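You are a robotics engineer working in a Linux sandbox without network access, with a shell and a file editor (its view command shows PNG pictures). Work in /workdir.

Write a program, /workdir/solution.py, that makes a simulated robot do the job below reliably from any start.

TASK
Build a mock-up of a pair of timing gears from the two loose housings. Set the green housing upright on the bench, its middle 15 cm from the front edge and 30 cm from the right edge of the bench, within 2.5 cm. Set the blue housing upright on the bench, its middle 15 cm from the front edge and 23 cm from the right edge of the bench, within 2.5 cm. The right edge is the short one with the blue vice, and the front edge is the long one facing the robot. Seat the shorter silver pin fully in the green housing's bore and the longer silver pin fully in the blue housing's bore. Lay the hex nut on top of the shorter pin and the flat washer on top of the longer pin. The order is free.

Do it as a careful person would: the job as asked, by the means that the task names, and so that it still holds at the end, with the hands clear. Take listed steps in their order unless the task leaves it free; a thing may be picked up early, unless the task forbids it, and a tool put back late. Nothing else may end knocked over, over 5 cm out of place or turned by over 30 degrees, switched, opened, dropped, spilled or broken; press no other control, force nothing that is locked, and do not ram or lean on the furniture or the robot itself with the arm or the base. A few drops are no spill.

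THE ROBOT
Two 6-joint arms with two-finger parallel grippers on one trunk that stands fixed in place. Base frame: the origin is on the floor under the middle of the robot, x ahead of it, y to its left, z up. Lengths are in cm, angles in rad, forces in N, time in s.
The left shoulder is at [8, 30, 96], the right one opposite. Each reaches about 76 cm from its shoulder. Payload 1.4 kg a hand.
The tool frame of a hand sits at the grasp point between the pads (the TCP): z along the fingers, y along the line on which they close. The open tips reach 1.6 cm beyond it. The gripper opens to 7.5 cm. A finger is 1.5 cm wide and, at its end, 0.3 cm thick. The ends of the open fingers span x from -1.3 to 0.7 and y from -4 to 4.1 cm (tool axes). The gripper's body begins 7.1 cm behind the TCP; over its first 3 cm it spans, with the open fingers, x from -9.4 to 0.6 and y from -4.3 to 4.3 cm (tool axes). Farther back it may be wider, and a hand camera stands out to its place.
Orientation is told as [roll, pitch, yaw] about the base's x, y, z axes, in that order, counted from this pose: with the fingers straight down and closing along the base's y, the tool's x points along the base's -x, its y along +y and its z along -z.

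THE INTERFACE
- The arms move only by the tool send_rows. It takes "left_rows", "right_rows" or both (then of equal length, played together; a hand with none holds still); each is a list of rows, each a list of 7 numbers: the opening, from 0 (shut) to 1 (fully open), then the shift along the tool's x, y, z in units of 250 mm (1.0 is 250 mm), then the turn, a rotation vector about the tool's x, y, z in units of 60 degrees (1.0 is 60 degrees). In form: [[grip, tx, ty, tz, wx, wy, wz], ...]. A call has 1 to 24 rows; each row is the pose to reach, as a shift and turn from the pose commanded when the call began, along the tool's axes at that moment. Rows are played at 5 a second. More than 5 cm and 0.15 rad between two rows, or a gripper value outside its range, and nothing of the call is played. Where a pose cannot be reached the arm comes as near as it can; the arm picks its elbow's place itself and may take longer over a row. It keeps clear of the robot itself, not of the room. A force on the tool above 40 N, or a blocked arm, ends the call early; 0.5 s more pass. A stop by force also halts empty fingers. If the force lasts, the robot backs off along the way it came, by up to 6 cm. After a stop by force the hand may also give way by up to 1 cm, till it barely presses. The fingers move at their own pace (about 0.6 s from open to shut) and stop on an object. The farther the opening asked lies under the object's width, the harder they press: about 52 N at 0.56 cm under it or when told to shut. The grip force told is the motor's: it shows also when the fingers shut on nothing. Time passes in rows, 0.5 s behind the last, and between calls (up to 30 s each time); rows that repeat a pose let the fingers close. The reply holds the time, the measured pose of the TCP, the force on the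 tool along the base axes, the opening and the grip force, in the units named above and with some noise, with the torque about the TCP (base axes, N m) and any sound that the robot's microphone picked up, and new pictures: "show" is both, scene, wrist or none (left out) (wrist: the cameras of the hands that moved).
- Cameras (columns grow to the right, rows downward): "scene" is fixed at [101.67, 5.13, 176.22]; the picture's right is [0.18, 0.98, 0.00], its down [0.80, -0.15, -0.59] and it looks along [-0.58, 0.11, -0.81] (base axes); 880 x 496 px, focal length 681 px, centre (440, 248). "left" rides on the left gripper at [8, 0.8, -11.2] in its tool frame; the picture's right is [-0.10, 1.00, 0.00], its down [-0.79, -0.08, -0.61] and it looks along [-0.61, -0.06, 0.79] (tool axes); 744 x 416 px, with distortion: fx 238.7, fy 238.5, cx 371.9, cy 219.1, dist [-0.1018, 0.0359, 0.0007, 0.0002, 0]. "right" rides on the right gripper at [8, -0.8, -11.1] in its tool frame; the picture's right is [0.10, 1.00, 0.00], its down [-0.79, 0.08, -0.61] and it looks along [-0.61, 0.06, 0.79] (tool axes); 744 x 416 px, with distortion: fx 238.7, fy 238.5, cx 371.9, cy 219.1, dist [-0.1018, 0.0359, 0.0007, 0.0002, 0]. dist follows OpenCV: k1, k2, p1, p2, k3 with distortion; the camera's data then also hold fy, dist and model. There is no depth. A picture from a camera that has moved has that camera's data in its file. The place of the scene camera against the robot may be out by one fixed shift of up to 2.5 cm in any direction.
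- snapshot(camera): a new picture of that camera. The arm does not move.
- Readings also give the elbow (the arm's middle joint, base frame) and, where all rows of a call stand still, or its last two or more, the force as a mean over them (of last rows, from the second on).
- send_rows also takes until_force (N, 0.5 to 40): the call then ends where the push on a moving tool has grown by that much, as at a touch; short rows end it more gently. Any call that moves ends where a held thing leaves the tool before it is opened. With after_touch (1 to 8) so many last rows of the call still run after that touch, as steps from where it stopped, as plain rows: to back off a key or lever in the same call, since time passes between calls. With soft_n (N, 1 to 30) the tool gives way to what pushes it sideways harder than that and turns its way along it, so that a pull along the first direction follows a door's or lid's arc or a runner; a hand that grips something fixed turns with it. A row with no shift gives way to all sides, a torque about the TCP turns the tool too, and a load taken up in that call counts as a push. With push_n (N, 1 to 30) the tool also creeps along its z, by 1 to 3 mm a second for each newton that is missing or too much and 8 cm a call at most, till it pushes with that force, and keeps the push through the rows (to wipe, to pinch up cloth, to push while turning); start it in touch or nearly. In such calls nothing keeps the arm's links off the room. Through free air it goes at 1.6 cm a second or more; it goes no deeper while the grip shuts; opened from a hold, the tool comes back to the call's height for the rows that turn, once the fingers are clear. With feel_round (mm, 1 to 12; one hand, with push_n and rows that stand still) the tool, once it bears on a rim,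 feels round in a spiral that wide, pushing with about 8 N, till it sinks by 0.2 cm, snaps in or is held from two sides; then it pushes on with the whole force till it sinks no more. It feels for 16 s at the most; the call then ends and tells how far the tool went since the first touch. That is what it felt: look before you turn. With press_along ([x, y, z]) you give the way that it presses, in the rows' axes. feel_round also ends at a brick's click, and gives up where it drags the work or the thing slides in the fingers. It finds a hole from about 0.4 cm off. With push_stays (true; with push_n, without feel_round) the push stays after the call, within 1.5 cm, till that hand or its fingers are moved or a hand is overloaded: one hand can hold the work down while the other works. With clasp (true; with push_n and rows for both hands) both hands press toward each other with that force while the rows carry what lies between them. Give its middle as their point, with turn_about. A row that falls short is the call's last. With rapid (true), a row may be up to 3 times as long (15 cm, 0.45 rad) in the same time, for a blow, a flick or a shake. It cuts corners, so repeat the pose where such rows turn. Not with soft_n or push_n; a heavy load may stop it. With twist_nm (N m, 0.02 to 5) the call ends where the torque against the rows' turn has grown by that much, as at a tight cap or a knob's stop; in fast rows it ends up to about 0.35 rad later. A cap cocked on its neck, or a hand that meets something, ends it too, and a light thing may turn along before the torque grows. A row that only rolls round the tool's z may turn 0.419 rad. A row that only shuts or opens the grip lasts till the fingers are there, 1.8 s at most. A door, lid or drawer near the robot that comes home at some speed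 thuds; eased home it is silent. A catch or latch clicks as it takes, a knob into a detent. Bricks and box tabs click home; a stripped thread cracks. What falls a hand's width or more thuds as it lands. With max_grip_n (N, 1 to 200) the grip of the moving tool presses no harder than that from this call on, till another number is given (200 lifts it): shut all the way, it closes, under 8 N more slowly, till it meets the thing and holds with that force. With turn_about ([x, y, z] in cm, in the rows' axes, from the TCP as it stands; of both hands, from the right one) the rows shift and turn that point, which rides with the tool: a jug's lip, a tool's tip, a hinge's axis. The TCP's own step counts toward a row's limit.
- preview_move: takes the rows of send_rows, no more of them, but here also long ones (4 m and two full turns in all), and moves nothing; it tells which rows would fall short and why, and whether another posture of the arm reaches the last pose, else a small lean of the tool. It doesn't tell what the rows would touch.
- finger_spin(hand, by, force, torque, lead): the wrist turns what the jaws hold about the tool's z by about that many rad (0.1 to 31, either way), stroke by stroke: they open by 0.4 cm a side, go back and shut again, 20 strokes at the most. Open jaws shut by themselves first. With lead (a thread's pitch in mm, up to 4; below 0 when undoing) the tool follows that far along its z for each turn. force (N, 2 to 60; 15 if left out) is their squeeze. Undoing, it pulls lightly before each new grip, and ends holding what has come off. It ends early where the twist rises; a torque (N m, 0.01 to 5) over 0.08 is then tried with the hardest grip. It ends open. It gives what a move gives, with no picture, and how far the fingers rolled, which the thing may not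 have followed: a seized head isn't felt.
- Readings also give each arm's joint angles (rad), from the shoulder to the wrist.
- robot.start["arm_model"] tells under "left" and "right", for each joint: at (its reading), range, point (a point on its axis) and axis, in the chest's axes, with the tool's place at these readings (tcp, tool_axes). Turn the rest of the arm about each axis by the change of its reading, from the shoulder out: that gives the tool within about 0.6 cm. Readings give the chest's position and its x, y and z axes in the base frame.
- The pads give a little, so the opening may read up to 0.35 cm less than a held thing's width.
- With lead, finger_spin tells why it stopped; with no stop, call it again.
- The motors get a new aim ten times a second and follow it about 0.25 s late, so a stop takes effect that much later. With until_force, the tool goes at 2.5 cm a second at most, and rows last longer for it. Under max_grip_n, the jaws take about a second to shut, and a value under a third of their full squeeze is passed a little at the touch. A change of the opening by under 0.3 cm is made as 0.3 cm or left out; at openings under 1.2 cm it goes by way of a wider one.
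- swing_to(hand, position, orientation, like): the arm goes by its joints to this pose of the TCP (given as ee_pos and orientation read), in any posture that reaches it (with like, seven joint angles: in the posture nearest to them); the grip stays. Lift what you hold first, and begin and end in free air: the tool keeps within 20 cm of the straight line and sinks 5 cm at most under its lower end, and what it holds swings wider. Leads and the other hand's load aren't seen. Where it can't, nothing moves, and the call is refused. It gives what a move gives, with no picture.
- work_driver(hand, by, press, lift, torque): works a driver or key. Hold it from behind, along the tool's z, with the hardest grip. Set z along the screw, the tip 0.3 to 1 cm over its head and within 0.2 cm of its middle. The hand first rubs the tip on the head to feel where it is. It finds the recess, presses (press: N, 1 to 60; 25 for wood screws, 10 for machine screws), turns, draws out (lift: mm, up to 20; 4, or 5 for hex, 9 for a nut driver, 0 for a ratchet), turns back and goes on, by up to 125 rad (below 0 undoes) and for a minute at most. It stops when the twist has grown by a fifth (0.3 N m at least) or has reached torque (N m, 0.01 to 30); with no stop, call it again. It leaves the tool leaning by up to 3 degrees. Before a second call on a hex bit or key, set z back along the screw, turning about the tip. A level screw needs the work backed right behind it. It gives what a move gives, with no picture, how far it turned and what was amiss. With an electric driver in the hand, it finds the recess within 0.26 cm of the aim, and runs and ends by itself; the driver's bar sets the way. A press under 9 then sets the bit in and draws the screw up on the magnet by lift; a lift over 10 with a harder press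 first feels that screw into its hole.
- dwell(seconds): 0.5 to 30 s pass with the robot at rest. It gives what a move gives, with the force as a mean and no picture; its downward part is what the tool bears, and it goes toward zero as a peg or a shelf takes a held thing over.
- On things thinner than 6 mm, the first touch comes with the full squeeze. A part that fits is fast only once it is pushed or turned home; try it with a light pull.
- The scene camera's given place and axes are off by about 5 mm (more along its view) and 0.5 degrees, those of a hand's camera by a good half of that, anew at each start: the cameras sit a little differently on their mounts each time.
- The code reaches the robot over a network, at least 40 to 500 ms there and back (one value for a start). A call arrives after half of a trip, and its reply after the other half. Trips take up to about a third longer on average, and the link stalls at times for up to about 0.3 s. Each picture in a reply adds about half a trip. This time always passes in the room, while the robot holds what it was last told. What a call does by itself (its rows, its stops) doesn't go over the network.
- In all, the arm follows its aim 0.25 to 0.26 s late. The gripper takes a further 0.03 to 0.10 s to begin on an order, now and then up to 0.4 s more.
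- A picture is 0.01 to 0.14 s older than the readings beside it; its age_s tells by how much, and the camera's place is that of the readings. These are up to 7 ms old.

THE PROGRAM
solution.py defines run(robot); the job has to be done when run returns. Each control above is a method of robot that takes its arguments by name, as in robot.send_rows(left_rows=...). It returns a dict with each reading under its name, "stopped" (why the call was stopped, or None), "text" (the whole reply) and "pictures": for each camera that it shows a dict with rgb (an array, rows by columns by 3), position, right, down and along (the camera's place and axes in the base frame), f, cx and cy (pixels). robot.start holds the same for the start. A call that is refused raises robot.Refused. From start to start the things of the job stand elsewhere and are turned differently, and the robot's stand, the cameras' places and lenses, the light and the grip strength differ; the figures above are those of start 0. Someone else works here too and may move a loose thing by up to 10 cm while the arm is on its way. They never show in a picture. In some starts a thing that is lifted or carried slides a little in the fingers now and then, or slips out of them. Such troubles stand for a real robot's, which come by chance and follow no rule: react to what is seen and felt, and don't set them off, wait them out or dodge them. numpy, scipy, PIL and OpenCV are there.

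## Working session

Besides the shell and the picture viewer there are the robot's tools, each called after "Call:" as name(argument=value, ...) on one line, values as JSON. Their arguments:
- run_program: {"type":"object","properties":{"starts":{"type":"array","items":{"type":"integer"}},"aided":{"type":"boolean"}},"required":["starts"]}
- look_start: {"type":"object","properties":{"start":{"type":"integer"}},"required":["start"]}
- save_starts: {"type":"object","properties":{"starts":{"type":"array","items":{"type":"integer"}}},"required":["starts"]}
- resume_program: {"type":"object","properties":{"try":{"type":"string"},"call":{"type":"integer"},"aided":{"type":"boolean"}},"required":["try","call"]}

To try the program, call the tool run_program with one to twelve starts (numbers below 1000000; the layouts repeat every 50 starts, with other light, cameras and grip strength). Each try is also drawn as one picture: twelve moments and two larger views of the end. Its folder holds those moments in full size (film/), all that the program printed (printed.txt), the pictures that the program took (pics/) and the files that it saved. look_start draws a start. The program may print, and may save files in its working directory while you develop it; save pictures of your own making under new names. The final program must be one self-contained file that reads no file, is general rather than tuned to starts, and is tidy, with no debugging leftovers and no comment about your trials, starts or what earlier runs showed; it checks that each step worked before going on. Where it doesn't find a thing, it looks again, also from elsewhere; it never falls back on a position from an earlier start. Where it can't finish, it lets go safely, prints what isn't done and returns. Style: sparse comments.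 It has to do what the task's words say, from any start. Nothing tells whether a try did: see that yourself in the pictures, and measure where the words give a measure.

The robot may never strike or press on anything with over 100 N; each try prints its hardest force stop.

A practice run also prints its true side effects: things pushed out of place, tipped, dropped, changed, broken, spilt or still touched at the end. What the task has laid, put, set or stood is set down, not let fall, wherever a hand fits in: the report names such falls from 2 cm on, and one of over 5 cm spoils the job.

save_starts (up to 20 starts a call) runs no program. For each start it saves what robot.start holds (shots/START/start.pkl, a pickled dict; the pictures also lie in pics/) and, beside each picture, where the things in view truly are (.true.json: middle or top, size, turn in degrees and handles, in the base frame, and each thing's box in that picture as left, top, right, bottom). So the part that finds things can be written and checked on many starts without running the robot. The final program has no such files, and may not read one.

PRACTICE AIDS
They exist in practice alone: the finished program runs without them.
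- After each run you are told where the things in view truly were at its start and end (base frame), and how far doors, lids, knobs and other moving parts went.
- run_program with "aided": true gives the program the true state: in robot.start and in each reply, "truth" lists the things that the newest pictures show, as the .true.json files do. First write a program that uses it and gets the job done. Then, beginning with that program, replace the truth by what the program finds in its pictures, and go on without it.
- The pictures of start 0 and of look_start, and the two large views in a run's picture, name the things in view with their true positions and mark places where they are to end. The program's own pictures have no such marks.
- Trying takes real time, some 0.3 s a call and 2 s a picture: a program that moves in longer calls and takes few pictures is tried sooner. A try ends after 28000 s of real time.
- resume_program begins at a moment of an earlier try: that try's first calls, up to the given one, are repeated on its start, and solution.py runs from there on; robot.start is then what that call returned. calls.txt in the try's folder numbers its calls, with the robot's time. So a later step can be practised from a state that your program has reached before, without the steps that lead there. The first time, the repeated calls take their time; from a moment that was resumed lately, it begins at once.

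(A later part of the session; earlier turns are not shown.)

Call:
run_program(starts=[38,39,40,41,42,43,44,45,46,47,48,49])

```text
start 38: the program ran to its end; ended at 369 s after 206 calls; force stops 0; side effects: none; picture: runs/032_start38/film.png
truly, at the start (base frame, cm): spare bearing housing middle [45.7, 21.0, 83.0], turned 95.0 degrees; right bench top top [51.0, 29.0, 82.0], turned -90.0 degrees; chipped bearing housing middle [47.0, -21.0, 83.1], turned -90.0 degrees; short aluminium pin middle [51.6, 8.9, 84.4], turned -143.0 degrees; bore top [45.7, 21.0, 82.0], turned 115.0 degrees; aluminium pin middle [55.7, -25.6, 84.8], turned -69.0 degrees; bore top [47.0, -21.0, 82.0], turned -102.0 degrees; nut middle [46.8, -6.3, 82.4], turned -147.0 degrees; washer middle [40.0, 1.4, 82.1], turned 180.0 degrees; parts scale tare button middle [66.4, 20.5, 83.9], slid to -0.0 (shut 0.0, open 0.2); pad of batch cards middle [70.0, 45.0, 82.4], turned -93.0 degrees; parts scale middle [75.0, 26.0, 82.9], turned -90.0 degrees; sponge middle [69.0, 8.0, 83.6]; rubber stamp middle [81.0, 45.0, 85.9], turned -86.0 degrees
truly, at the end (base frame, cm): spare bearing housing middle [52.0, -0.6, 83.0], turned 83.0 degrees; right bench top top [51.0, 29.0, 82.0], turned -90.0 degrees; chipped bearing housing middle [51.7, -8.1, 83.1], turned -78.0 degrees; short aluminium pin middle [52.0, -0.6, 84.4], turned -151.0 degrees; bore top [52.0, -0.6, 82.0], turned 103.0 degrees; aluminium pin middle [51.7, -8.1, 84.8], turned -49.0 degrees; bore top [51.7, -8.1, 82.0], turned -90.0 degrees; nut middle [51.9, -0.5, 87.2], turned -154.0 degrees; washer middle [51.6, -8.2, 87.8], turned 161.0 degrees; parts scale tare button middle [66.4, 20.5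, 83.9], slid to -0.0 (shut 0.0, open 0.2)
truly, parts that move: parts scale tare button slides from 0 (shut) to 2 (open) mm: -0 at the start, -0 to -0 on the way, -0 at the end; vice jaw slides from 0 (shut) to 80 (open) mm: 0 at the start, 0 to 0 on the way, 0 at the end; vice screw bar turns from 0 (shut) to 200 (open) degrees: 0 at the start, 0 to 0 on the way, 0 at the end; spray bottle trigger turns from 0 (shut) to 20 (open) degrees: -0 at the start, -0 to -0 on the way, -0 at the end

start 39: the program ran to its end; ended at 352 s after 193 calls; force stops 0; side effects: none; picture: runs/032_start39/film.png
truly, at the start (base frame, cm): spare bearing housing middle [48.3, 18.2, 83.0], turned 7.0 degrees; right bench top top [51.0, 29.0, 82.0], turned -90.0 degrees; chipped bearing housing middle [47.5, -22.9, 83.1], turned 126.0 degrees; short aluminium pin middle [52.9, 12.1, 84.4], turned -76.0 degrees; bore top [48.3, 18.2, 82.0], turned 27.0 degrees; aluminium pin middle [59.8, -24.6, 84.8], turned 146.0 degrees; bore top [47.5, -22.9, 82.0], turned 114.0 degrees; nut middle [42.2, -6.1, 82.4], turned 40.0 degrees; washer middle [41.3, -14.0, 82.1], turned 125.0 degrees; parts scale tare button middle [66.4, 20.5, 83.9], slid to -0.0 (shut 0.0, open 0.2)
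truly, at the end (base frame, cm): spare bearing housing middle [52.1, -1.0, 83.0], turned -11.0 degrees; right bench top top [51.0, 29.0, 82.0], turned -90.0 degrees; chipped bearing housing middle [51.7, -8.5, 83.1], turned 142.0 degrees; short aluminium pin middle [52.1, -1.0, 84.4], turned -90.0 degrees; bore top [52.1, -1.0, 82.0], turned 9.0 degrees; aluminium pin middle [51.6, -8.5, 84.8], turned 165.0 degrees; bore top [51.7, -8.5, 82.0], turned 130.0 degrees; nut middle [52.1, -1.1, 87.2], turned 32.0 degrees; washer middle [51.5, -8.4, 87.8], turned 130.0 degrees; parts scale tare button middle [66.4, 20.5, 83.9], slid to -0.0 (shut 0.0, open 0.2)
truly, parts that move: parts scale tare button slides from 0 (shut) to 2 (open) mm: -0 at the start, -0 to -0 on the way, -0 at the end; vice jaw slides from 0 (shut) to 80 (open) mm: 0 at the start, 0 to 0 on the way, 0 at the end; vice screw bar turns from 0 (shut) to 200 (open) degrees: 0 at the start, 0 to 0 on the way, 0 at the end; spray bottle trigger turns from 0 (shut) to 20 (open) degrees: -0 at the start, -0 to -0 on the way, -0 at the end

start 40: the program ran to its end; ended at 381 s after 214 calls; force stops 0; side effects: none; picture: runs/032_start40/film.png
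truly, at the start (base frame, cm): spare bearing housing middle [40.9, 17.5, 83.0], turned 3.0 degrees; right bench top top [46.0, 24.0, 82.0], turned -90.0 degrees; chipped bearing housing middle [39.4, -13.1, 83.1], turned -161.0 degrees; short aluminium pin middle [51.8, 6.1, 84.4], turned -36.0 degrees; bore top [40.9, 17.5, 82.0], turned 23.0 degrees; aluminium pin middle [47.6, -20.8, 84.8], turned -90.0 degrees; bore top [39.4, -13.1, 82.0], turned -173.0 degrees; nut middle [38.6, 7.9, 82.4], turned 52.0 degrees; washer middle [32.9, -5.7, 82.1], turned 90.0 degrees; parts scale tare button middle [61.4, 15.5, 83.9], slid to -0.0 (shut 0.0, open 0.2); pad of batch cards middle [65.0, 40.0, 82.4], turned -93.0 degrees
truly, at the end (base frame, cm): spare bearing housing middle [47.1, -6.2, 83.0], turned -5.0 degrees; right bench top top [46.0, 24.0, 82.0], turned -90.0 degrees; chipped bearing housing middle [47.3, -13.0, 83.1], turned -151.0 degrees; short aluminium pin middle [47.1, -6.2, 84.4], turned -49.0 degrees; bore top [47.1, -6.2, 82.0], turned 15.0 degrees; aluminium pin middle [47.2, -13.0, 84.8], turned -80.0 degrees; bore top [47.3, -13.0, 82.0], turned -163.0 degrees; nut middle [46.7, -6.4, 87.2], turned 32.0 degrees; washer middle [46.9, -13.2, 87.8], turned 70.0 degrees; parts scale tare button middle [61.4, 15.5, 83.9], slid to -0.0 (shut 0.0, open 0.2); pad of batch cards middle [65.0, 40.0, 82.4], turned -93.0 degrees; vice jaw middle [70.0, -33.7, 88.4], slid to 0.0 (shut 0.0, open 8.0)
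truly, parts that move: parts scale tare button slides from 0 (shut) to 2 (open) mm: -0 at the start, -0 to -0 on the way, -0 at the end; vice jaw slides from 0 (shut) to 80 (open) mm: 0 at the start, 0 to 0 on the way, 0 at the end; spray bottle trigger turns from 0 (shut) to 20 (open) degrees: -0 at the start, -0 to -0 on the way, -0 at the end; vice screw bar turns from 0 (shut) to 200 (open) degrees: 0 at the start, 0 to 0 on the way, 0 at the end

start 41: the program ran to its end; ended at 419 s after 218 calls; force stops 0; side effects: none; picture: runs/032_start41/film.png
truly, at the start (base frame, cm): spare bearing housing middle [52.4, 19.9, 83.0], turned 142.0 degrees; right bench top top [56.0, 24.0, 82.0], turned -90.0 degrees; chipped bearing housing middle [53.6, -24.5, 83.1], turned 0.0 degrees; short aluminium pin middle [59.6, 14.3, 84.4], turned 123.0 degrees; bore top [52.4, 19.9, 82.0], turned 162.0 degrees; aluminium pin middle [66.0, -14.0, 84.8], turned 38.0 degrees; bore top [53.6, -24.5, 82.0], turned -12.0 degrees; nut middle [49.5, 6.8, 82.4], turned 108.0 degrees; washer middle [45.3, -4.3, 82.1], turned 140.0 degrees; vice jaw middle [80.0, -33.7, 88.4], slid to 0.0 (shut 0.0, open 8.0); vice screw bar middle [80.0, -42.5, 86.6], turned to 0.0 degrees (shut 0.0, open 200.0)
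truly, at the end (base frame, cm): spare bearing housing middle [57.4, -5.9, 83.0], turned 118.0 degrees; right bench top top [56.0, 24.0, 82.0], turned -90.0 degrees; chipped bearing housing middle [56.9, -13.0, 83.1], turned 12.0 degrees; short aluminium pin middle [57.4, -5.9, 84.4], turned 104.0 degrees; bore top [57.4, -5.9, 82.0], turned 138.0 degrees; aluminium pin middle [56.9, -13.0, 84.8], turned 42.0 degrees; bore top [56.9, -13.0, 82.0], turned 0.0 degrees; nut middle [57.3, -6.1, 87.2], turned 86.0 degrees; washer middle [56.7, -13.2, 87.8], turned 124.0 degrees
truly, parts that move: vice jaw slides from 0 (shut) to 80 (open) mm: 0 at the start, 0 to 0 on the way, 0 at the end; vice screw bar turns from 0 (shut) to 200 (open) degrees: 0 at the start, 0 to 0 on the way, 0 at the end; spray bottle trigger turns from 0 (shut) to 20 (open) degrees: -0 at the start, -0 to -0 on the way, -0 at the end; parts scale tare button slides from 0 (shut) to 2 (open) mm: -0 at the start, -0 to -0 on the way, -0 at the end

start 42: the program ran to its end; ended at 395 s after 219 calls; force stops 0; side effects: none; picture: runs/032_start42/film.png
truly, at the start (base frame, cm): spare bearing housing middle [56.9, 20.6, 83.0], turned -87.0 degrees; right bench top top [56.0, 24.0, 82.0], turned -90.0 degrees; chipped bearing housing middle [54.5, -24.6, 83.1], turned -1.0 degrees; short aluminium pin middle [64.1, 10.7, 84.4], turned 133.0 degrees; bore top [56.9, 20.6, 82.0], turned -67.0 degrees; aluminium pin middle [63.7, -17.5, 84.8], turned -67.0 degrees; bore top [54.5, -24.6, 82.0], turned -13.0 degrees; nut middle [54.7, 3.6, 82.4], turned -169.0 degrees; washer middle [45.6, -29.4, 82.1], turned -94.0 degrees
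truly, at the end (base frame, cm): spare bearing housing middle [57.6, -6.3, 83.0], turned -113.0 degrees; right bench top top [56.0, 24.0, 82.0], turned -90.0 degrees; chipped bearing housing middle [56.9, -13.3, 83.1], turned 9.0 degrees; short aluminium pin middle [57.6, -6.3, 84.4], turned 115.0 degrees; bore top [57.6, -6.3, 82.0], turned -93.0 degrees; aluminium pin middle [57.0, -13.3, 84.8], turned -61.0 degrees; bore top [56.9, -13.3, 82.0], turned -3.0 degrees; nut middle [57.6, -6.4, 87.2], turned 171.0 degrees; washer middle [56.7, -13.3, 87.8], turned -77.0 degrees
truly, parts that move: vice jaw slides from 0 (shut) to 80 (open) mm: 0 at the start, 0 to 0 on the way, 0 at the end; vice screw bar turns from 0 (shut) to 200 (open) degrees: 0 at the start, 0 to 0 on the way, 0 at the end; spray bottle trigger turns from 0 (shut) to 20 (open) degrees: -0 at the start, -0 to -0 on the way, -0 at the end; parts scale tare button slides from 0 (shut) to 2 (open) mm: -0 at the start, -0 to -0 on the way, -0 at the end

start 43: the program ran to its end; ended at 369 s after 220 calls; force stops 0; side effects: none; picture: runs/032_start43/film.png
truly, at the start (base frame, cm): spare bearing housing middle [46.9, 24.7, 83.0], turned -59.0 degrees; right bench top top [51.0, 29.0, 82.0], turned -90.0 degrees; chipped bearing housing middle [48.1, -16.6, 83.1], turned -171.0 degrees; short aluminium pin middle [64.1, 1.1, 84.4], turned -2.0 degrees; bore top [46.9, 24.7, 82.0], turned -39.0 degrees; aluminium pin middle [57.5, -24.8, 84.8], turned -177.0 degrees; bore top [48.1, -16.6, 82.0], turned 177.0 degrees; nut middle [45.1, -2.6, 82.4], turned -129.0 degrees; washer middle [54.7, -15.3, 82.1], turned -94.0 degrees
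truly, at the end (base frame, cm): spare bearing housing middle [51.9, -0.6, 83.0], turned -84.0 degrees; right bench top top [51.0, 29.0, 82.0], turned -90.0 degrees; chipped bearing housing middle [51.7, -8.3, 83.1], turned -146.0 degrees; short aluminium pin middle [51.9, -0.6, 84.4], turned -20.0 degrees; bore top [51.9, -0.6, 82.0], turned -64.0 degrees; aluminium pin middle [51.7, -8.2, 84.8], turned -158.0 degrees; bore top [51.7, -8.3, 82.0], turned -158.0 degrees; nut middle [51.7, -0.7, 87.2], turned -147.0 degrees; washer middle [51.5, -8.1, 87.8], turned -80.0 degrees; parts scale tare button middle [66.4, 20.5, 83.9], slid to -0.0 (shut 0.0, open 0.2)
truly, parts that move: parts scale tare button slides from 0 (shut) to 2 (open) mm: -0 at the start, -0 to -0 on the way, -0 at the end; vice jaw slides from 0 (shut) to 80 (open) mm: 0 at the start, 0 to 0 on the way, 0 at the end; vice screw bar turns from 0 (shut) to 200 (open) degrees: 0 at the start, 0 to 0 on the way, 0 at the end; spray bottle trigger turns from 0 (shut) to 20 (open) degrees: -0 at the start, -0 to -0 on the way, -0 at the end

start 44: the program ran to its end; ended at 300 s after 186 calls; force stops 0; side effects: none; picture: runs/032_start44/film.png
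truly, at the start (base frame, cm): spare bearing housing middle [38.5, 22.1, 83.0], turned 140.0 degrees; right bench top top [46.0, 29.0, 82.0], turned -90.0 degrees; chipped bearing housing middle [39.9, -24.1, 83.1], turned 1.0 degrees; short aluminium pin middle [49.5, 13.5, 84.4], turned -26.0 degrees; bore top [38.5, 22.1, 82.0], turned 160.0 degrees; aluminium pin middle [52.3, -25.5, 84.8], turned -149.0 degrees; bore top [39.9, -24.1, 82.0], turned -11.0 degrees; nut middle [33.5, 1.1, 82.4], turned -159.0 degrees; washer middle [38.9, -9.0, 82.1], turned -139.0 degrees; parts scale tare button middle [61.4, 20.5, 83.9], slid to -0.0 (shut 0.0, open 0.2); pad of batch cards middle [65.0, 45.0, 82.4], turned -93.0 degrees; parts scale middle [70.0, 26.0, 82.9], turned -90.0 degrees; sponge middle [64.0, 8.0, 83.6]
truly, at the end (base frame, cm): spare bearing housing middle [46.7, -1.1, 83.0], turned 117.0 degrees; right bench top top [46.0, 29.0, 82.0], turned -90.0 degrees; chipped bearing housing middle [46.9, -8.3, 83.1], turned 19.0 degrees; short aluminium pin middle [46.8, -1.1, 84.4], turned -44.0 degrees; bore top [46.7, -1.1, 82.0], turned 137.0 degrees; aluminium pin middle [46.9, -8.3, 84.8], turned -126.0 degrees; bore top [46.9, -8.3, 82.0], turned 7.0 degrees; nut middle [46.7, -1.1, 87.2], turned -159.0 degrees; washer middle [46.8, -8.2, 87.8], turned -138.0 degrees; parts scale tare button middle [61.4, 20.5, 83.9], slid to -0.0 (shut 0.0, open 0.2); pad of batch cards middle [65.0, 45.0, 82.4], turned -93.0 degrees; vice jaw middle [70.0, -28.7, 88.4], slid to 0.0 (shut 0.0, open 8.0); vice screw bar middle [70.0, -37.5, 86.6], turned to 0.0 degrees (shut 0.0, open 200.0)
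truly, parts that move: parts scale tare button slides from 0 (shut) to 2 (open) mm: -0 at the start, -0 to -0 on the way, -0 at the end; vice jaw slides from 0 (shut) to 80 (open) mm: 0 at the start, 0 to 0 on the way, 0 at the end; vice screw bar turns from 0 (shut) to 200 (open) degrees: 0 at the start, 0 to 0 on the way, 0 at the end; spray bottle trigger turns from 0 (shut) to 20 (open) degrees: -0 at the start, -0 to -0 on the way, -0 at the end

start 45: the program ran to its end; ended at 374 s after 210 calls; force stops 0; side effects: none; picture: runs/032_start45/film.png
truly, at the start (base frame, cm): spare bearing housing middle [43.7, 24.8, 83.0], turned -21.0 degrees; right bench top top [46.0, 29.0, 82.0], turned -90.0 degrees; chipped bearing housing middle [43.8, -22.4, 83.1], turned 99.0 degrees; short aluminium pin middle [41.6, 12.1, 84.4], turned -67.0 degrees; bore top [43.7, 24.8, 82.0], turned -1.0 degrees; aluminium pin middle [54.7, -21.6, 84.8], turned 120.0 degrees; bore top [43.8, -22.4, 82.0], turned 87.0 degrees; nut middle [49.3, 7.1, 82.4], turned 154.0 degrees; washer middle [39.9, -8.3, 82.1], turned 130.0 degrees; pad of batch cards middle [65.0, 45.0, 82.4], turned -93.0 degrees
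truly, at the end (base frame, cm): spare bearing housing middle [47.0, -1.1, 83.0], turned -80.0 degrees; right bench top top [46.0, 29.0, 82.0], turned -90.0 degrees; chipped bearing housing middle [47.1, -8.2, 83.1], turned 116.0 degrees; short aluminium pin middle [47.0, -1.1, 84.4], turned -78.0 degrees; bore top [47.0, -1.1, 82.0], turned -60.0 degrees; aluminium pin middle [47.1, -8.1, 84.8], turned 149.0 degrees; bore top [47.1, -8.2, 82.0], turned 104.0 degrees; nut middle [46.9, -1.3, 87.2], turned 167.0 degrees; washer middle [46.9, -8.3, 87.8], turned 145.0 degrees; parts scale tare button middle [61.4, 20.5, 83.9], slid to -0.0 (shut 0.0, open 0.2); pad of batch cards middle [65.0, 45.0, 82.4], turned -93.0 degrees; vice jaw middle [70.0, -28.7, 88.4], slid to 0.0 (shut 0.0, open 8.0); vice screw bar middle [70.0, -37.5, 86.6], turned to 0.0 degrees (shut 0.0, open 200.0)
truly, parts that move: vice jaw slides from 0 (shut) to 80 (open) mm: 0 at the start, 0 to 0 on the way, 0 at the end; parts scale tare button slides from 0 (shut) to 2 (open) mm: -0 at the start, -0 to -0 on the way, -0 at the end; vice screw bar turns from 0 (shut) to 200 (open) degrees: 0 at the start, 0 to 0 on the way, 0 at the end; spray bottle trigger turns from 0 (shut) to 20 (open) degrees: -0 at the start, -0 to -0 on the way, -0 at the end

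start 46: the program ran to its end; ended at 542 s after 340 calls; force stops 0; side effects: none; picture: runs/032_start46/film.png
truly, at the start (base frame, cm): spare bearing housing middle [42.3, 19.1, 83.0], turned -87.0 degrees; right bench top top [46.0, 29.0, 82.0], turned -90.0 degrees; chipped bearing housing middle [40.3, -21.9, 83.1], turned -121.0 degrees; short aluminium pin middle [55.5, 17.7, 84.4], turned 79.0 degrees; bore top [42.3, 19.1, 82.0], turned -67.0 degrees; aluminium pin middle [56.7, -23.6, 84.8], turned -3.0 degrees; bore top [40.3, -21.9, 82.0], turned -133.0 degrees; nut middle [34.9, 8.4, 82.4], turned 144.0 degrees; washer middle [37.7, -5.7, 82.1], turned -126.0 degrees; vice jaw middle [70.0, -28.7, 88.4], slid to 0.0 (shut 0.0, open 8.0); vice screw bar middle [70.0, -37.5, 86.6], turned to 0.0 degrees (shut 0.0, open 200.0); pad of batch cards middle [65.0, 45.0, 82.4], turned -93.0 degrees; spray bottle middle [76.0, -6.0, 95.5], turned -70.0 degrees
truly, at the end (base frame, cm): spare bearing housing middle [47.0, -1.1, 83.0], turned -107.0 degrees; right bench top top [46.0, 29.0, 82.0], turned -90.0 degrees; chipped bearing housing middle [46.9, -8.1, 83.1], turned -100.0 degrees; short aluminium pin middle [47.0, -1.1, 84.4], turned 47.0 degrees; bore top [47.0, -1.1, 82.0], turned -87.0 degrees; aluminium pin middle [46.9, -8.1, 84.8], turned 27.0 degrees; bore top [46.9, -8.1, 82.0], turned -112.0 degrees; nut middle [47.2, -1.3, 87.2], turned 143.0 degrees; washer middle [37.9, -7.1, 82.1], turned -130.0 degrees; parts scale tare button middle [61.4, 20.5, 83.9], slid to -0.0 (shut 0.0, open 0.2); pad of batch cards middle [65.0, 45.0, 82.4], turned -93.0 degrees
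truly, parts that move: vice jaw slides from 0 (shut) to 80 (open) mm: 0 at the start, 0 to 0 on the way, 0 at the end; vice screw bar turns from 0 (shut) to 200 (open) degrees: 0 at the start, 0 to 0 on the way, 0 at the end; parts scale tare button slides from 0 (shut) to 2 (open) mm: -0 at the start, -0 to -0 on the way, -0 at the end; spray bottle trigger turns from 0 (shut) to 20 (open) degrees: -0 at the start, -0 to -0 on the way, -0 at the end
Not done: the washer is not in its place (the blue housing has moved)

start 47: the program ran to its end; ended at 346 s after 208 calls; force stops 0; side effects: none; picture: runs/032_start47/film.png
truly, at the start (base frame, cm): spare bearing housing middle [51.5, 11.1, 83.0], turned 173.0 degrees; right bench top top [56.0, 24.0, 82.0], turned -90.0 degrees; chipped bearing housing middle [51.2, -28.5, 83.1], turned -151.0 degrees; short aluminium pin middle [64.8, 11.4, 84.4], turned 146.0 degrees; bore top [51.5, 11.1, 82.0], turned -167.0 degrees; aluminium pin middle [63.0, -27.2, 84.8], turned -121.0 degrees; bore top [51.2, -28.5, 82.0], turned -163.0 degrees; nut middle [45.4, 8.5, 82.4], turned -126.0 degrees; washer middle [44.0, -25.8, 82.1], turned -114.0 degrees
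truly, at the end (base frame, cm): spare bearing housing middle [56.8, -5.8, 83.0], turned 155.0 degrees; right bench top top [56.0, 24.0, 82.0], turned -90.0 degrees; chipped bearing housing middle [56.9, -13.2, 83.1], turned -133.0 degrees; short aluminium pin middle [56.9, -5.8, 84.4], turned 129.0 degrees; bore top [56.8, -5.8, 82.0], turned 175.0 degrees; aluminium pin middle [56.9, -13.2, 84.8], turned -105.0 degrees; bore top [56.9, -13.2, 82.0], turned -145.0 degrees; nut middle [56.8, -5.8, 87.2], turned -155.0 degrees; washer middle [57.1, -13.0, 87.8], turned -115.0 degrees
truly, parts that move: vice jaw slides from 0 (shut) to 80 (open) mm: 0 at the start, 0 to 0 on the way, 0 at the end; vice screw bar turns from 0 (shut) to 200 (open) degrees: 0 at the start, 0 to 0 on the way, 0 at the end; spray bottle trigger turns from 0 (shut) to 20 (open) degrees: -0 at the start, -0 to -0 on the way, -0 at the end; parts scale tare button slides from 0 (shut) to 2 (open) mm: -0 at the start, -0 to -0 on the way, -0 at the end

start 48: the program ran to its end; ended at 372 s after 212 calls; force stops 0; side effects: none; picture: runs/032_start48/film.png
truly, at the start (base frame, cm): spare bearing housing middle [47.5, 11.0, 83.0], turned 104.0 degrees; right bench top top [51.0, 24.0, 82.0], turned -90.0 degrees; chipped bearing housing middle [48.2, -20.4, 83.1], turned 108.0 degrees; short aluminium pin middle [60.1, 5.0, 84.4], turned -56.0 degrees; bore top [47.5, 11.0, 82.0], turned 124.0 degrees; aluminium pin middle [62.6, -30.1, 84.8], turned 8.0 degrees; bore top [48.2, -20.4, 82.0], turned 96.0 degrees; nut middle [39.7, -9.5, 82.4], turned -64.0 degrees; washer middle [45.7, -8.6, 82.1], turned 167.0 degrees; parts scale tare button middle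 [66.4, 15.5, 83.9], slid to -0.0 (shut 0.0, open 0.2)
truly, at the end (base frame, cm): spare bearing housing middle [51.9, -5.6, 83.0], turned 90.0 degrees; right bench top top [51.0, 24.0, 82.0], turned -90.0 degrees; chipped bearing housing middle [51.8, -13.2, 83.1], turned 114.0 degrees; short aluminium pin middle [51.8, -5.6, 84.4], turned -83.0 degrees; bore top [51.9, -5.6, 82.0], turned 110.0 degrees; aluminium pin middle [51.9, -13.2, 84.8], turned 28.0 degrees; bore top [51.8, -13.2, 82.0], turned 102.0 degrees; nut middle [52.2, -5.4, 87.2], turned -92.0 degrees; washer middle [51.7, -13.3, 87.8], turned 157.0 degrees
truly, parts that move: parts scale tare button slides from 0 (shut) to 2 (open) mm: -0 at the start, -0 to -0 on the way, -0 at the end; vice jaw slides from 0 (shut) to 80 (open) mm: 0 at the start, 0 to 0 on the way, 0 at the end; vice screw bar turns from 0 (shut) to 200 (open) degrees: 0 at the start, 0 to 0 on the way, 0 at the end; spray bottle trigger turns from 0 (shut) to 20 (open) degrees: -0 at the start, -0 to -0 on the way, -0 at the end; third right small parts cabinet drawer slides from 0 (shut) to 125 (open) mm: 0 at the start, 0 to 0 on the way, 0 at the end; bottom right small parts cabinet drawer slides from 0 (shut) to 125 (open) mm: 0 at the start, 0 to 0 on the way, 0 at the end

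start 49: the program ran to its end; ended at 336 s after 210 calls; force stops 0; side effects: none; picture: runs/032_start49/film.png
truly, at the start (base frame, cm): spare bearing housing middle [46.2, 18.2, 83.0], turned 23.0 degrees; right bench top top [51.0, 24.0, 82.0], turned -90.0 degrees; chipped bearing housing middle [45.0, -23.7, 83.1], turned 82.0 degrees; short aluminium pin middle [60.5, -5.7, 84.4], turned 53.0 degrees; bore top [46.2, 18.2, 82.0], turned 43.0 degrees; aluminium pin middle [64.6, -16.5, 84.8], turned 77.0 degrees; bore top [45.0, -23.7, 82.0], turned 70.0 degrees; nut middle [44.5, -3.9, 82.4], turned -103.0 degrees; washer middle [46.2, -17.6, 82.1], turned -155.0 degrees; parts scale tare button middle [66.4, 15.5, 83.9], slid to -0.0 (shut 0.0, open 0.2); pad of batch cards middle [70.0, 40.0, 82.4], turned -93.0 degrees; parts scale middle [75.0, 21.0, 82.9], turned -90.0 degrees; sponge middle [69.0, 3.0, 83.6]; rubber stamp middle [81.0, 40.0, 85.9], turned -86.0 degrees
truly, at the end (base frame, cm): spare bearing housing middle [51.4, -6.2, 83.0], turned 1.0 degrees; right bench top top [51.0, 24.0, 82.0], turned -90.0 degrees; chipped bearing housing middle [51.8, -13.3, 83.1], turned 92.0 degrees; short aluminium pin middle [51.5, -6.2, 84.4], turned 67.0 degrees; bore top [51.4, -6.2, 82.0], turned 21.0 degrees; aluminium pin middle [51.8, -13.2, 84.8], turned 94.0 degrees; bore top [51.8, -13.3, 82.0], turned 80.0 degrees; nut middle [51.5, -6.2, 87.2], turned -92.0 degrees; washer middle [51.7, -13.2, 87.8], turned -161.0 degrees
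truly, parts that move: parts scale tare button slides from 0 (shut) to 2 (open) mm: -0 at the start, -0 to -0 on the way, -0 at the end; vice jaw slides from 0 (shut) to 80 (open) mm: 0 at the start, 0 to 0 on the way, 0 at the end; vice screw bar turns from 0 (shut) to 200 (open) degrees: 0 at the start, 0 to 0 on the way, 0 at the end; spray bottle trigger turns from 0 (shut) to 20 (open) degrees: -0 at the start, -0 to -0 on the way, -0 at the end
```

```bash
cd /workdir && ls && cat src/h_job.py
```

```text
__pycache__
build.sh
dev
pics
runs
shots
solution.py
src
start0
tmp


# ---------------------------------------------------------------- looking about

class Scout(World):
    def travel(self, arm, p, R):
        """Takes the empty hand over everything to this pose, once the other hand is out of the way."""
        for other in self.arms:
            if other is not arm and norm(p - self.rest(arm)) > 4:
                self.park(other)
        here, turned = arm.pose()
        high = BENCH + 10
        if here[2] < high - 2:
            arm.follow([(here + UP * 2.5, turned), (arm.within_reach(np.r_[here[:2], high], turned), turned)], 2.0)
        arm.grip = 1.0
        over = [(arm.within_reach(np.r_[p[:2], high], R), R)] if p[2] < high and norm((p - here)[:2]) > 4 else []
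        if not arm.follow(over + [(p, R)], 3.5):
            raise Trouble(f"the {arm.name} arm met something")

    def rest(self, arm):
        return np.array([27, arm.pivots[0, 1] * 1.1, BENCH + 18])

    def park(self, arm):
        if norm(arm.pose()[0] - self.rest(arm)) > 4:
            self.travel(arm, self.rest(arm), hand_turn(0, 0.1))

    def peer(self, spot, targets=(), swing=0.0, back=0.0, height=10):
        """Looks at a spot with the nearer hand's camera, so that it shows short of the fingertips."""
        arm = min(self.arms, key=lambda arm: norm(spot - arm.pivots[0]))
        for tilt in np.arange(0.1 + back, 0.9, 0.08):
            R = hand_turn(arm.bearing(spot) + swing, tilt)
            eye, ray = R @ [8, 0, -11.2], R @ [-5.5, 0, 12.8]
            p = spot - eye + ray * (height + eye[2] + BENCH - spot[2]) / ray[2]
            if arm.margin(p, R) > 0.15:
                break
        self.travel(arm, arm.within_reach(p, R), R)
        return self.look(arm, targets, edges=True)

    def withdraw(self):
        for arm in self.arms:
            self.park(arm)

    def overview(self):
        self.withdraw()
        return self.look(edges=True)

    def sweep(self):
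        """Views of the whole area: the scene's, then the hands' along the front and farther back."""
        for _ in range(3):
            yield self.overview()
        low, high = self.area()
        for x, ys in ((11, (0.14, 0.36, 0.56, 0.76)), (22, (0.7, 0.48, 0.28, 0.1))):
            for y in ys:
                yield self.peer(on_bench([low[0] + x, low[1] + y * (high[1] - low[1])]), height=13)

    def confirm(self, part):
        """Looks closely at where the part should be, from several sides; follows it if it is nearby."""
        for swing, back in ((0, 0.1), (0.6, 0.3), (-0.6, 0.2), (0, 0.4)):
            spot = self.place(part)
            view = self.peer(spot + UP * SIZE[part.kind][1] / 2, [part], swing, back)
            if part in view.seen:
                return True
            if part.kind in PINS and which_pin(view, spot) == LOOKS_LIKE[part.kind]:
                break
            if spot[2] < BENCH + 1:
                self.search(view, part, spot)
            elif self.below(part)[0].known:
                self.follow_along(part, self.below(part)[0], 0.35)
        part.rejected.append(on_bench(self.place(part)))
        part.known = False
        return False

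    def find(self, part):
        """Searches ever more widely until a close view shows the part."""
        self.say("find", part.kind)
        if part.known and self.confirm(part):
            return
        part.rejected = []
        for view in self.sweep():
            if self.search(view, part) and self.confirm(part):
                return
        raise Trouble("it was not found")

    def find_corner(self):
        inside = np.min([self.place(part)[:2] for part in self.known()] or [[50, -10]], 0) - 2
        views = [self.overview()]
        for offset in ([-2, -4], [-2, 10], [4, -8], [-6, 0], [-4, 20], [0, -14]):
            views.append(self.peer(on_bench(inside + offset), height=14))
            front = find_edge(views, 0, inside[0], (inside[1], inside[1] + 45))
            right = front and find_edge(views, 1, inside[1], (front + 2, front + 24))
            if len(views) > 2 and right is not None:
                self.estimate.reset("corner", [front, right], [1.0, 1.0])
                self.fit_edges(views[-1])
                return
        raise Trouble("the bench's edges were not found")


# ---------------------------------------------------------------- the job

class Job(Scout):
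    LEAN = 0.24
    TRIES = 5

    def obstacles(self, *but):
        but = [*but, *self.riders(but[0])] if but else []
        standing = [part for part in self.known() if part.holder is None and part not in but]
        return np.vstack([np.zeros(4)] + [columns(part.kind, *self.pose(part)) for part in standing])

    def below(self, part):
        """The parts that this one belongs on, from the top down."""
        under = self.parts.get(GOES_ON.get(part.kind))
        return [under] + self.below(under) if under else []

    def goal(self, part):
        if part.kind in HOUSINGS:  # a little apart, so that one flange can't land on the other
            return on_bench(self.corner() + FROM_EDGES[part.kind] + [0, 0.3 if part.kind == "green" else -0.3])
        under = self.below(part)[0]
        return self.place(under) + UP * (0 if part.kind in PINS else SIZE[under.kind][1])

    def riders(self, part):
        """The parts that stand in or over this housing."""
        return [other for other in map(self.parts.get, PINS + RINGS) if part.kind in HOUSINGS and other.known
                and not other.holder and norm((self.place(other) - self.place(part))[:2]) < 1.2]

    def in_place(self, part):
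        if not part.known or part.holder or not all(self.in_place(under) for under in self.below(part)[:1]):
            return False
        miss = self.place(part) - self.goal(part)
        slack = 0.7 if part.kind in PINS else 1.7 if self.riders(part) else 1.1
        return norm(miss[:2]) < slack and abs(miss[2]) < 0.3

    def stretch(self, p):
        return np.min([arm.stretch(p) for arm in self.arms], 0)

    def spare_spots(self, part):
        """Free places within easy reach, the nearest first."""
        spots = on_bench(self.corner() + grid(np.arange(6, 21, 2.0), np.arange(8, 55, 2.0)))
        taken = [self.place(other) for other in self.known() if other is not part]
        taken += [self.goal(self.parts[kind]) for kind in HOUSINGS]
        room = norm(spots[:, None] - on_bench(taken)).min(1)
        cost = norm(spots - self.place(part)) + 6 * np.maximum(9 - room, 0) + 2 * np.maximum(self.stretch(spots), 50)
        return spots[np.argsort(cost)[:8]]

    def put_way(self, part, arm, tilt, load, spot):
        """The cost, yaw and lean for setting the part down at a spot, or else at its goal; or None."""
        foot = self.goal(part) if spot is None else spot
        under, options = self.below(part)[:1] if spot is None else [], []
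        yaws = arm.bearing(foot) + np.radians(np.arange(-60, 61, 10))
        for lean in np.radians([0, 5, 10, 15] if part.kind == "washer" else [0]):
            stands = [(foot, tilt + lean)]
            if under and part.kind in PINS:
                stands.append((foot + UP * (SIZE[under[0].kind][1] - 1), tilt + self.LEAN))
            way = best_yaw(arm, part.kind, stands, yaws, self.obstacles(part, *under), self.corner()[0] + 26, load)
            options += [(way[0] + 5 * lean ** 2, way[1], lean)] if way else []
        return min(options, default=None)

    def plan(self, part, spot):
        """The arm, its tilt and yaw for taking the part, and the yaw and lean for setting it down; or None."""
        (foot, R), best = self.pose(part), (np.inf,)
        obstacles = self.obstacles(part)
        for arm in self.arms:
            for tilt in np.radians(np.arange(10, 61, 5)):
                cost = (12 if part.kind == "washer" else 1.5) * tilt ** 2
                if cost > best[0]:
                    break
                yaws = arm.bearing(foot) + np.radians(np.arange(-70, 71, 10))
                if part.kind == "nut":
                    yaws = np.arctan2(R[1, 0], R[0, 0]) + np.radians(np.arange(0, 360, 60))
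                take = best_yaw(arm, part.kind, [(foot, tilt)], yaws, obstacles, self.corner()[0] + 26)
                if take:
                    load = load_balls(part.kind, (foot, R), grip_pose(part.kind, foot, take[1], tilt))
                    put = self.put_way(part, arm, tilt, load, spot)
                    if put and cost + take[0] + put[0] < best[0]:
                        best = cost + take[0] + put[0], arm, tilt, take[1], *put[1:]
        self.say("plan", part.kind, spot, len(best) > 1 and best[1].name, np.degrees(best[2:]), "cost %.2f" % best[0])
        return best[1:] or None

    def take(self, part, arm, tilt, yaw, trusted):
        """Grips the part; gives False, with nothing touched, if it doesn't show where it should be."""
        def pose(lift=0.0):
            p, R = grip_pose(part.kind, self.place(part), yaw, tilt)
            return p + UP * lift, R

        def still_there():
            seen = part in self.look(arm, [part]).seen
            return (seen or trusted) and norm(pose()[0] - p) < 1.5 and not self.in_place(part)

        p, R = pose()
        self.travel(arm, arm.within_reach(np.r_[p[:2], max(BENCH + 8.5, p[2] + 3)], R), R)
        if not still_there():
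            return False
        arm.grip = (width(part.kind) + 2.6) / 7.5
        if not arm.follow([pose(3.0), pose(1.3)], 1.2):
            raise Trouble("the hand met something above it")
        if not still_there():
            return False
        arm.grip = (width(part.kind) + 1.6) / 7.5
        if part.kind == "washer":
            self.straddle(part, arm, pose)
        else:
            hover = 0.35 * (part.kind == "nut")  # tips that touch the bench can't be shifted sideways
            arm.shift([pose(max(hover + 0.1, 0.3))])
            arm.settle(*pose(hover), 0.12, 0.15, 0.15)
            arm.settle(*pose(), 0.4, 0.12, 0.3, 3)
        self.say("at", arm.pose()[0] - pose()[0])
        for force in [4] * (part.kind == "washer") + [GRIP[part.kind][3]]:  # a hard first touch can flick it away
            arm.set_grip(0, force)
            self.say("grip", arm.opening)
            if abs(arm.opening - width(part.kind) + 0.1) > 0.3:
                part.sure = part.turn_known = False
                self.estimate.fade(part.kind, 1, [0.4, 0.4, 0, 0, 0, 0])
                self.back_off(arm, part)
                raise Trouble("the grip missed it")
        self.hold(part, arm)
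        return True

    def straddle(self, part, arm, pose):
        """Stands the fingertips on the bench close beside a flat part, and checks that it lies right between them."""
        def tips(x):
            p, R = arm.pose(x)
            return (p + R @ FINGER[0])[2:] - BENCH - 0.05

        for _ in range(3):
            arm.grip = (width(part.kind) + 1.6) / 7.5
            arm.shift([pose(0.6)])
            arm.settle(*pose(0.5), 0.12, 0.15, 0.15)
            arm.touch_down(arm.pose()[0][2] - pose()[0][2])
            self.say("touch", tips(self.estimate.x), arm.pose()[0] - pose()[0])
            self.estimate.x, self.estimate.cov = self.estimate.fit(tips, arm.blocks, self.estimate.x, 0.1)
            arm.set_grip(width(part.kind) + 0.6)
            self.look(arm, [part])
            if norm((arm.pose()[0] - pose()[0])[:2]) < 0.28:
                return
            arm.shift([(arm.pose()[0] + UP * 0.9, pose()[1])])
        arm.touch_down(0.9)

    def back_off(self, arm, part):
        arm.set_grip(max(width(part.kind) + 1.6, arm.opening + 1))
        p, R = arm.pose()
        arm.follow([(p + UP * 1.5, R), (p + UP * 2.8 - 1.5 * R[:, 2], R)], 0.8)
        self.estimate.fade(arm.blocks[1], 0, arm.SWAY)

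    def aimed(self, part, foot, yaw, lean=0.0):
        """The tool's pose that stands the held part there, tipped by lean over its edge nearest the hand."""
        (tool, turned), (p, R) = part.holder.pose(), self.pose(part)
        righting = np.cross(R[:, 2], UP)
        upright = rot(righting / max(1, norm(righting) / 0.6)) @ turned
        upright = rot(UP * wrap(yaw - np.arctan2(upright[1, 1], upright[0, 1]) + np.pi / 2)) @ upright
        edge = rot(UP * yaw) @ [-SIZE[part.kind][0], 0, 0]
        tip = rot(rot(UP * yaw) @ [0, -lean, 0])
        return foot + edge - tip @ (upright @ turned.T @ (p - tool) + edge), tip @ upright

    def check_grip(self, part):
        if part.holder.opening < width(part.kind) - 0.6:
            self.say("slipped", part.holder.opening, self.place(part))
            self.let_go(part, BENCH, 1.0)
            part.named = part.turn_known = False
            raise Trouble("it slipped out")

    def carry(self, part, p, R):
        """Lifts the part and takes it, as low as the other parts allow, to above this pose of the tool."""
        arm = part.holder
        balls = np.vstack([hand_balls(arm.opening), load_balls(part.kind, self.pose(part), arm.pose())])
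        legs = route(arm.pose(), (p, R), balls, self.obstacles(), arm.pose()[0][2] + 1.4, self.corner()[0])
        for leg in legs:
            if leg is not legs[0] and part.kind not in RINGS:
                hang = arm.pose()[0][2] - self.place(part)[2]
                self.watch(part)
                slid = max(arm.pose()[0][2] - self.place(part)[2] - hang, 0)
                leg = [(p + UP * slid, R) for p, R in leg]
            self.say("leg", len(leg), leg[0][0][2] - arm.pose()[0][2])
            done = arm.rise(leg[0][0][2]) and arm.follow(leg, 1.3)
            self.check_grip(part)
            if not done:
                raise Trouble("it met something on the way")

    def watch(self, part, housing=None):
        """Sees how the part sits in the fingers, and that the housing that it goes to is still there."""
        self.estimate.fade(part.kind, 1, [0.04, 0, 0.04, 0, 0.01, 0])
        view = self.look(part.holder, [part] + self.below(part))
        if part not in view.seen:
            self.estimate.fade(part.kind, 1, [0.3, 0, 0.3, 0, 0.1, 0])
            self.track(view, [part], [part])
        if housing and housing not in view.seen:
            if not self.search(view, housing, self.place(housing)) or not self.in_place(housing):
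                housing.sure = False
                raise Trouble(f"the {housing.kind} housing has moved")

    def release(self, part, level):
        arm = part.holder
        self.check_grip(part)
        self.say("down", self.place(part) - self.goal(part))
        self.let_go(part, level)
        self.back_off(arm, part)
        self.look(arm, [part] + self.below(part))
        self.say("left", self.place(part) - self.goal(part), part.sure)

    def set_down(self, part, yaw, lean, spot):
        arm, under = part.holder, self.below(part) if spot is None else []

        def pose(lift):
            return self.aimed(part, (self.goal(part) if spot is None else spot) + UP * lift, yaw, lean)

        self.carry(part, *pose(1.3))
        self.watch(part, *under[-1:])
        if self.place(part)[2] - (self.goal(part) if under else on_bench([0, 0]))[2] > 2:
            arm.follow([pose(1.2)], 0.6)
            self.watch(part)
        for _ in range(3):
            arm.shift([pose(0.5)])
            if under:
                self.watch(part)
                arm.settle(*pose(0.4), 0.1)
            arm.settle(*pose(0.03), 0.3 if under else 0.5, 0.12, 1, 3)
            if not under or norm((pose(0)[0] - arm.pose()[0])[:2]) < 0.3:
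                break
        self.release(part, self.goal(part)[2] if under else BENCH)

    def slide(self, housing, foot, yaw):
        """Shifts a housing along the bench, so that its pin comes with it."""
        arm, riders = housing.holder, self.riders(housing)
        arm.follow([self.aimed(housing, spot + UP * 0.2, yaw) for spot in (self.place(housing), foot)], 0.3)
        arm.settle(*self.aimed(housing, foot, yaw), 0.5, 0.15, 1, 3)
        for rider in riders:
            self.follow_along(rider, housing, 0.2)
        self.release(housing, BENCH)

    def insert(self, pin, yaw):
        """Dips the leaning pin's edge in the bore, draws it to the wall, which centres the housing, and rights it."""
        arm, housing = pin.holder, self.below(pin)[0]
        rim, outward = SIZE[housing.kind][1], rot(UP * yaw)[:, 0]

        def pose(out, lift, lean=self.LEAN):
            return self.aimed(pin, self.place(housing) + outward * out + UP * (rim + lift), yaw, lean)

        def height():
            return self.place(pin)[2] - BENCH

        self.carry(pin, *pose(0.45, 1.4, 0))
        for out in (0.45, 0.6, 0.35):
            self.watch(pin, housing)
            arm.follow([pose(out, 1.2)], 0.6)
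            self.watch(pin)
            arm.shift([pose(out, 0.5)])
            self.watch(pin)
            arm.settle(*pose(out, 0.25), 0.12)
            self.say("hover", self.rel(pin, yaw))
            arm.settle(*pose(out, -0.25), 0.3, 0.1, 1, 3)
            self.say("dip", self.rel(pin, yaw))
            arm.settle(*pose(-0.2, -0.65), 0.2, 0.15, 1, 3)
            self.say("swept", self.rel(pin, yaw))
            if height() < rim - 0.05:
                arm.shift([pose(-0.3, -1.0, self.LEAN / 2), pose(-0.3, -1.5, 0)], 0.25)
                self.say("upright", self.rel(pin, yaw))
            self.check_grip(pin)
            if height() < rim - 0.5:
                arm.settle(*pose(0, -rim, 0), 0.4, 0.15, 1, 3)
                if height() < 0.5:
                    self.follow_along(housing, pin, 0.3)
                    return self.release(pin, BENCH)
            p, R = arm.pose()
            arm.follow([(p + UP * (rim + 1.4 - height()), R)], 0.4)
            arm.rise(arm.pose()[0][2] + rim + 1.4 - height())
            self.check_grip(pin)
            self.estimate.fade(housing.kind, 1, [0.4, 0.4, 0, 0, 0, 0.15])
            self.estimate.fade(pin.kind, 1, [0.1, 0, 0.1, 0, 0.04, 0])
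            self.estimate.fade(arm.blocks[1], 0, arm.SWAY)
            arm.shift([pose(0.45, 1.6, 0)], 0.6)
        raise Trouble("it doesn't go into the bore")

    def move(self, part, spot=None):
        """Takes the part to a spot on the bench, or else to its goal."""
        for trusted in (False, False, True):
            plan = self.plan(part, spot)
            if plan is None:
                raise Trouble("no hand can take it there")
            arm, part.tilt, take, put, lean = plan
            if self.take(part, arm, part.tilt, take, trusted):
                if self.riders(part):
                    return self.slide(part, self.goal(part) if spot is None else spot, put)
                if part.kind in PINS and spot is None:
                    return self.insert(part, put)
                return self.set_down(part, put, lean, spot)
            if self.in_place(part):
                return
            self.find(part)
        raise Trouble("it doesn't stay where it was seen")

    def in_the_way(self, part):
        """The part that has to go to a spare spot before this one can go to its place, if any."""
        riding = [rider for housing in self.known() for rider in self.riders(housing)]
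        others = [other for other in self.known() if other not in [part] + riding and not self.in_place(other)]
        for other in others if part.kind in HOUSINGS else []:
            radius = 3.4 if other.kind in HOUSINGS else SIZE[other.kind][0]
            if norm((self.place(other) - self.goal(part))[:2]) < 3.7 + radius:
                return other
        if self.plan(part, None):
            return None
        if self.stretch(self.place(part)) > 60:  # the hand that reaches it leans too far to finish with it
            return part
        ends = on_bench([self.place(part), self.goal(part)])
        return min(others, key=lambda other: norm(self.place(other) - ends).min(), default=part)

    def advance(self, part):
        other = self.in_the_way(part)
        if other is None:
            return self.move(part)
        for spot in self.spare_spots(other):
            if self.plan(other, spot):
                return self.move(other, spot)
        raise Trouble(f"no hand can move the {NAMES[other.kind]}")

    def put_aside(self, part):
        """Stands a held part on a free spot, or failing that lowers it as far as it goes and lets go."""
        arm = part.holder
        try:
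            load = load_balls(part.kind, self.pose(part), arm.pose())
            for spot in self.spare_spots(part):
                put = self.put_way(part, arm, part.tilt, load, spot)
                if put:
                    return self.set_down(part, *put[1:], spot)
        except Trouble:
            if part.holder is None:
                return
        p, R = arm.pose()
        arm.follow([(p - UP * (self.place(part)[2] - BENCH + 0.3), R)], 0.4)
        self.let_go(part, BENCH, 1.0)
        self.back_off(arm, part)

    def attempt(self, action, part):
        try:
            action(part)
        except Trouble as trouble:
            self.say("TROUBLE", part.kind, trouble)
            part.failures.append(str(trouble))
            for held in self.known():
                if held.holder:
                    self.put_aside(held)

    def work(self):
        parts = list(self.parts.values())
        for part in parts[:2]:
            self.attempt(self.find, part)
        self.find_corner()
        inspected = False
        for turn in range(40):
            self.overview()
            for part in parts:
                if not part.sure and len(part.failures) < self.TRIES:
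                    self.attempt(self.find, part)
            if turn == 0:
                self.peer(on_bench(self.corner() + [9, 7]), height=13)
                self.say("corner", self.corner())
            ready = [part for part in parts if part.sure and len(part.failures) < self.TRIES and not self.in_place(part)
                     and all(self.in_place(under) for under in self.below(part))]
            if ready:
                inspected = False
                self.attempt(self.advance, min(ready, key=lambda part: (part.kind in RINGS, len(part.failures))))
            elif all(part.sure or len(part.failures) >= self.TRIES for part in parts):
                if inspected:
                    return
                inspected = True
                for part in parts:
                    part.sure = False


def run(robot):
    job = Job(robot)
    for stage in (job.work, job.withdraw):
        try:
            stage()
        except Trouble as trouble:
            print("Stopped:", trouble)
    for part in job.parts.values():
        if job.corner() is None or not (part.sure and job.in_place(part)):
            print(f"Not done: the {NAMES[part.kind]} is not in its place", *[f"({why})" for why in part.failures[-1:]])
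```

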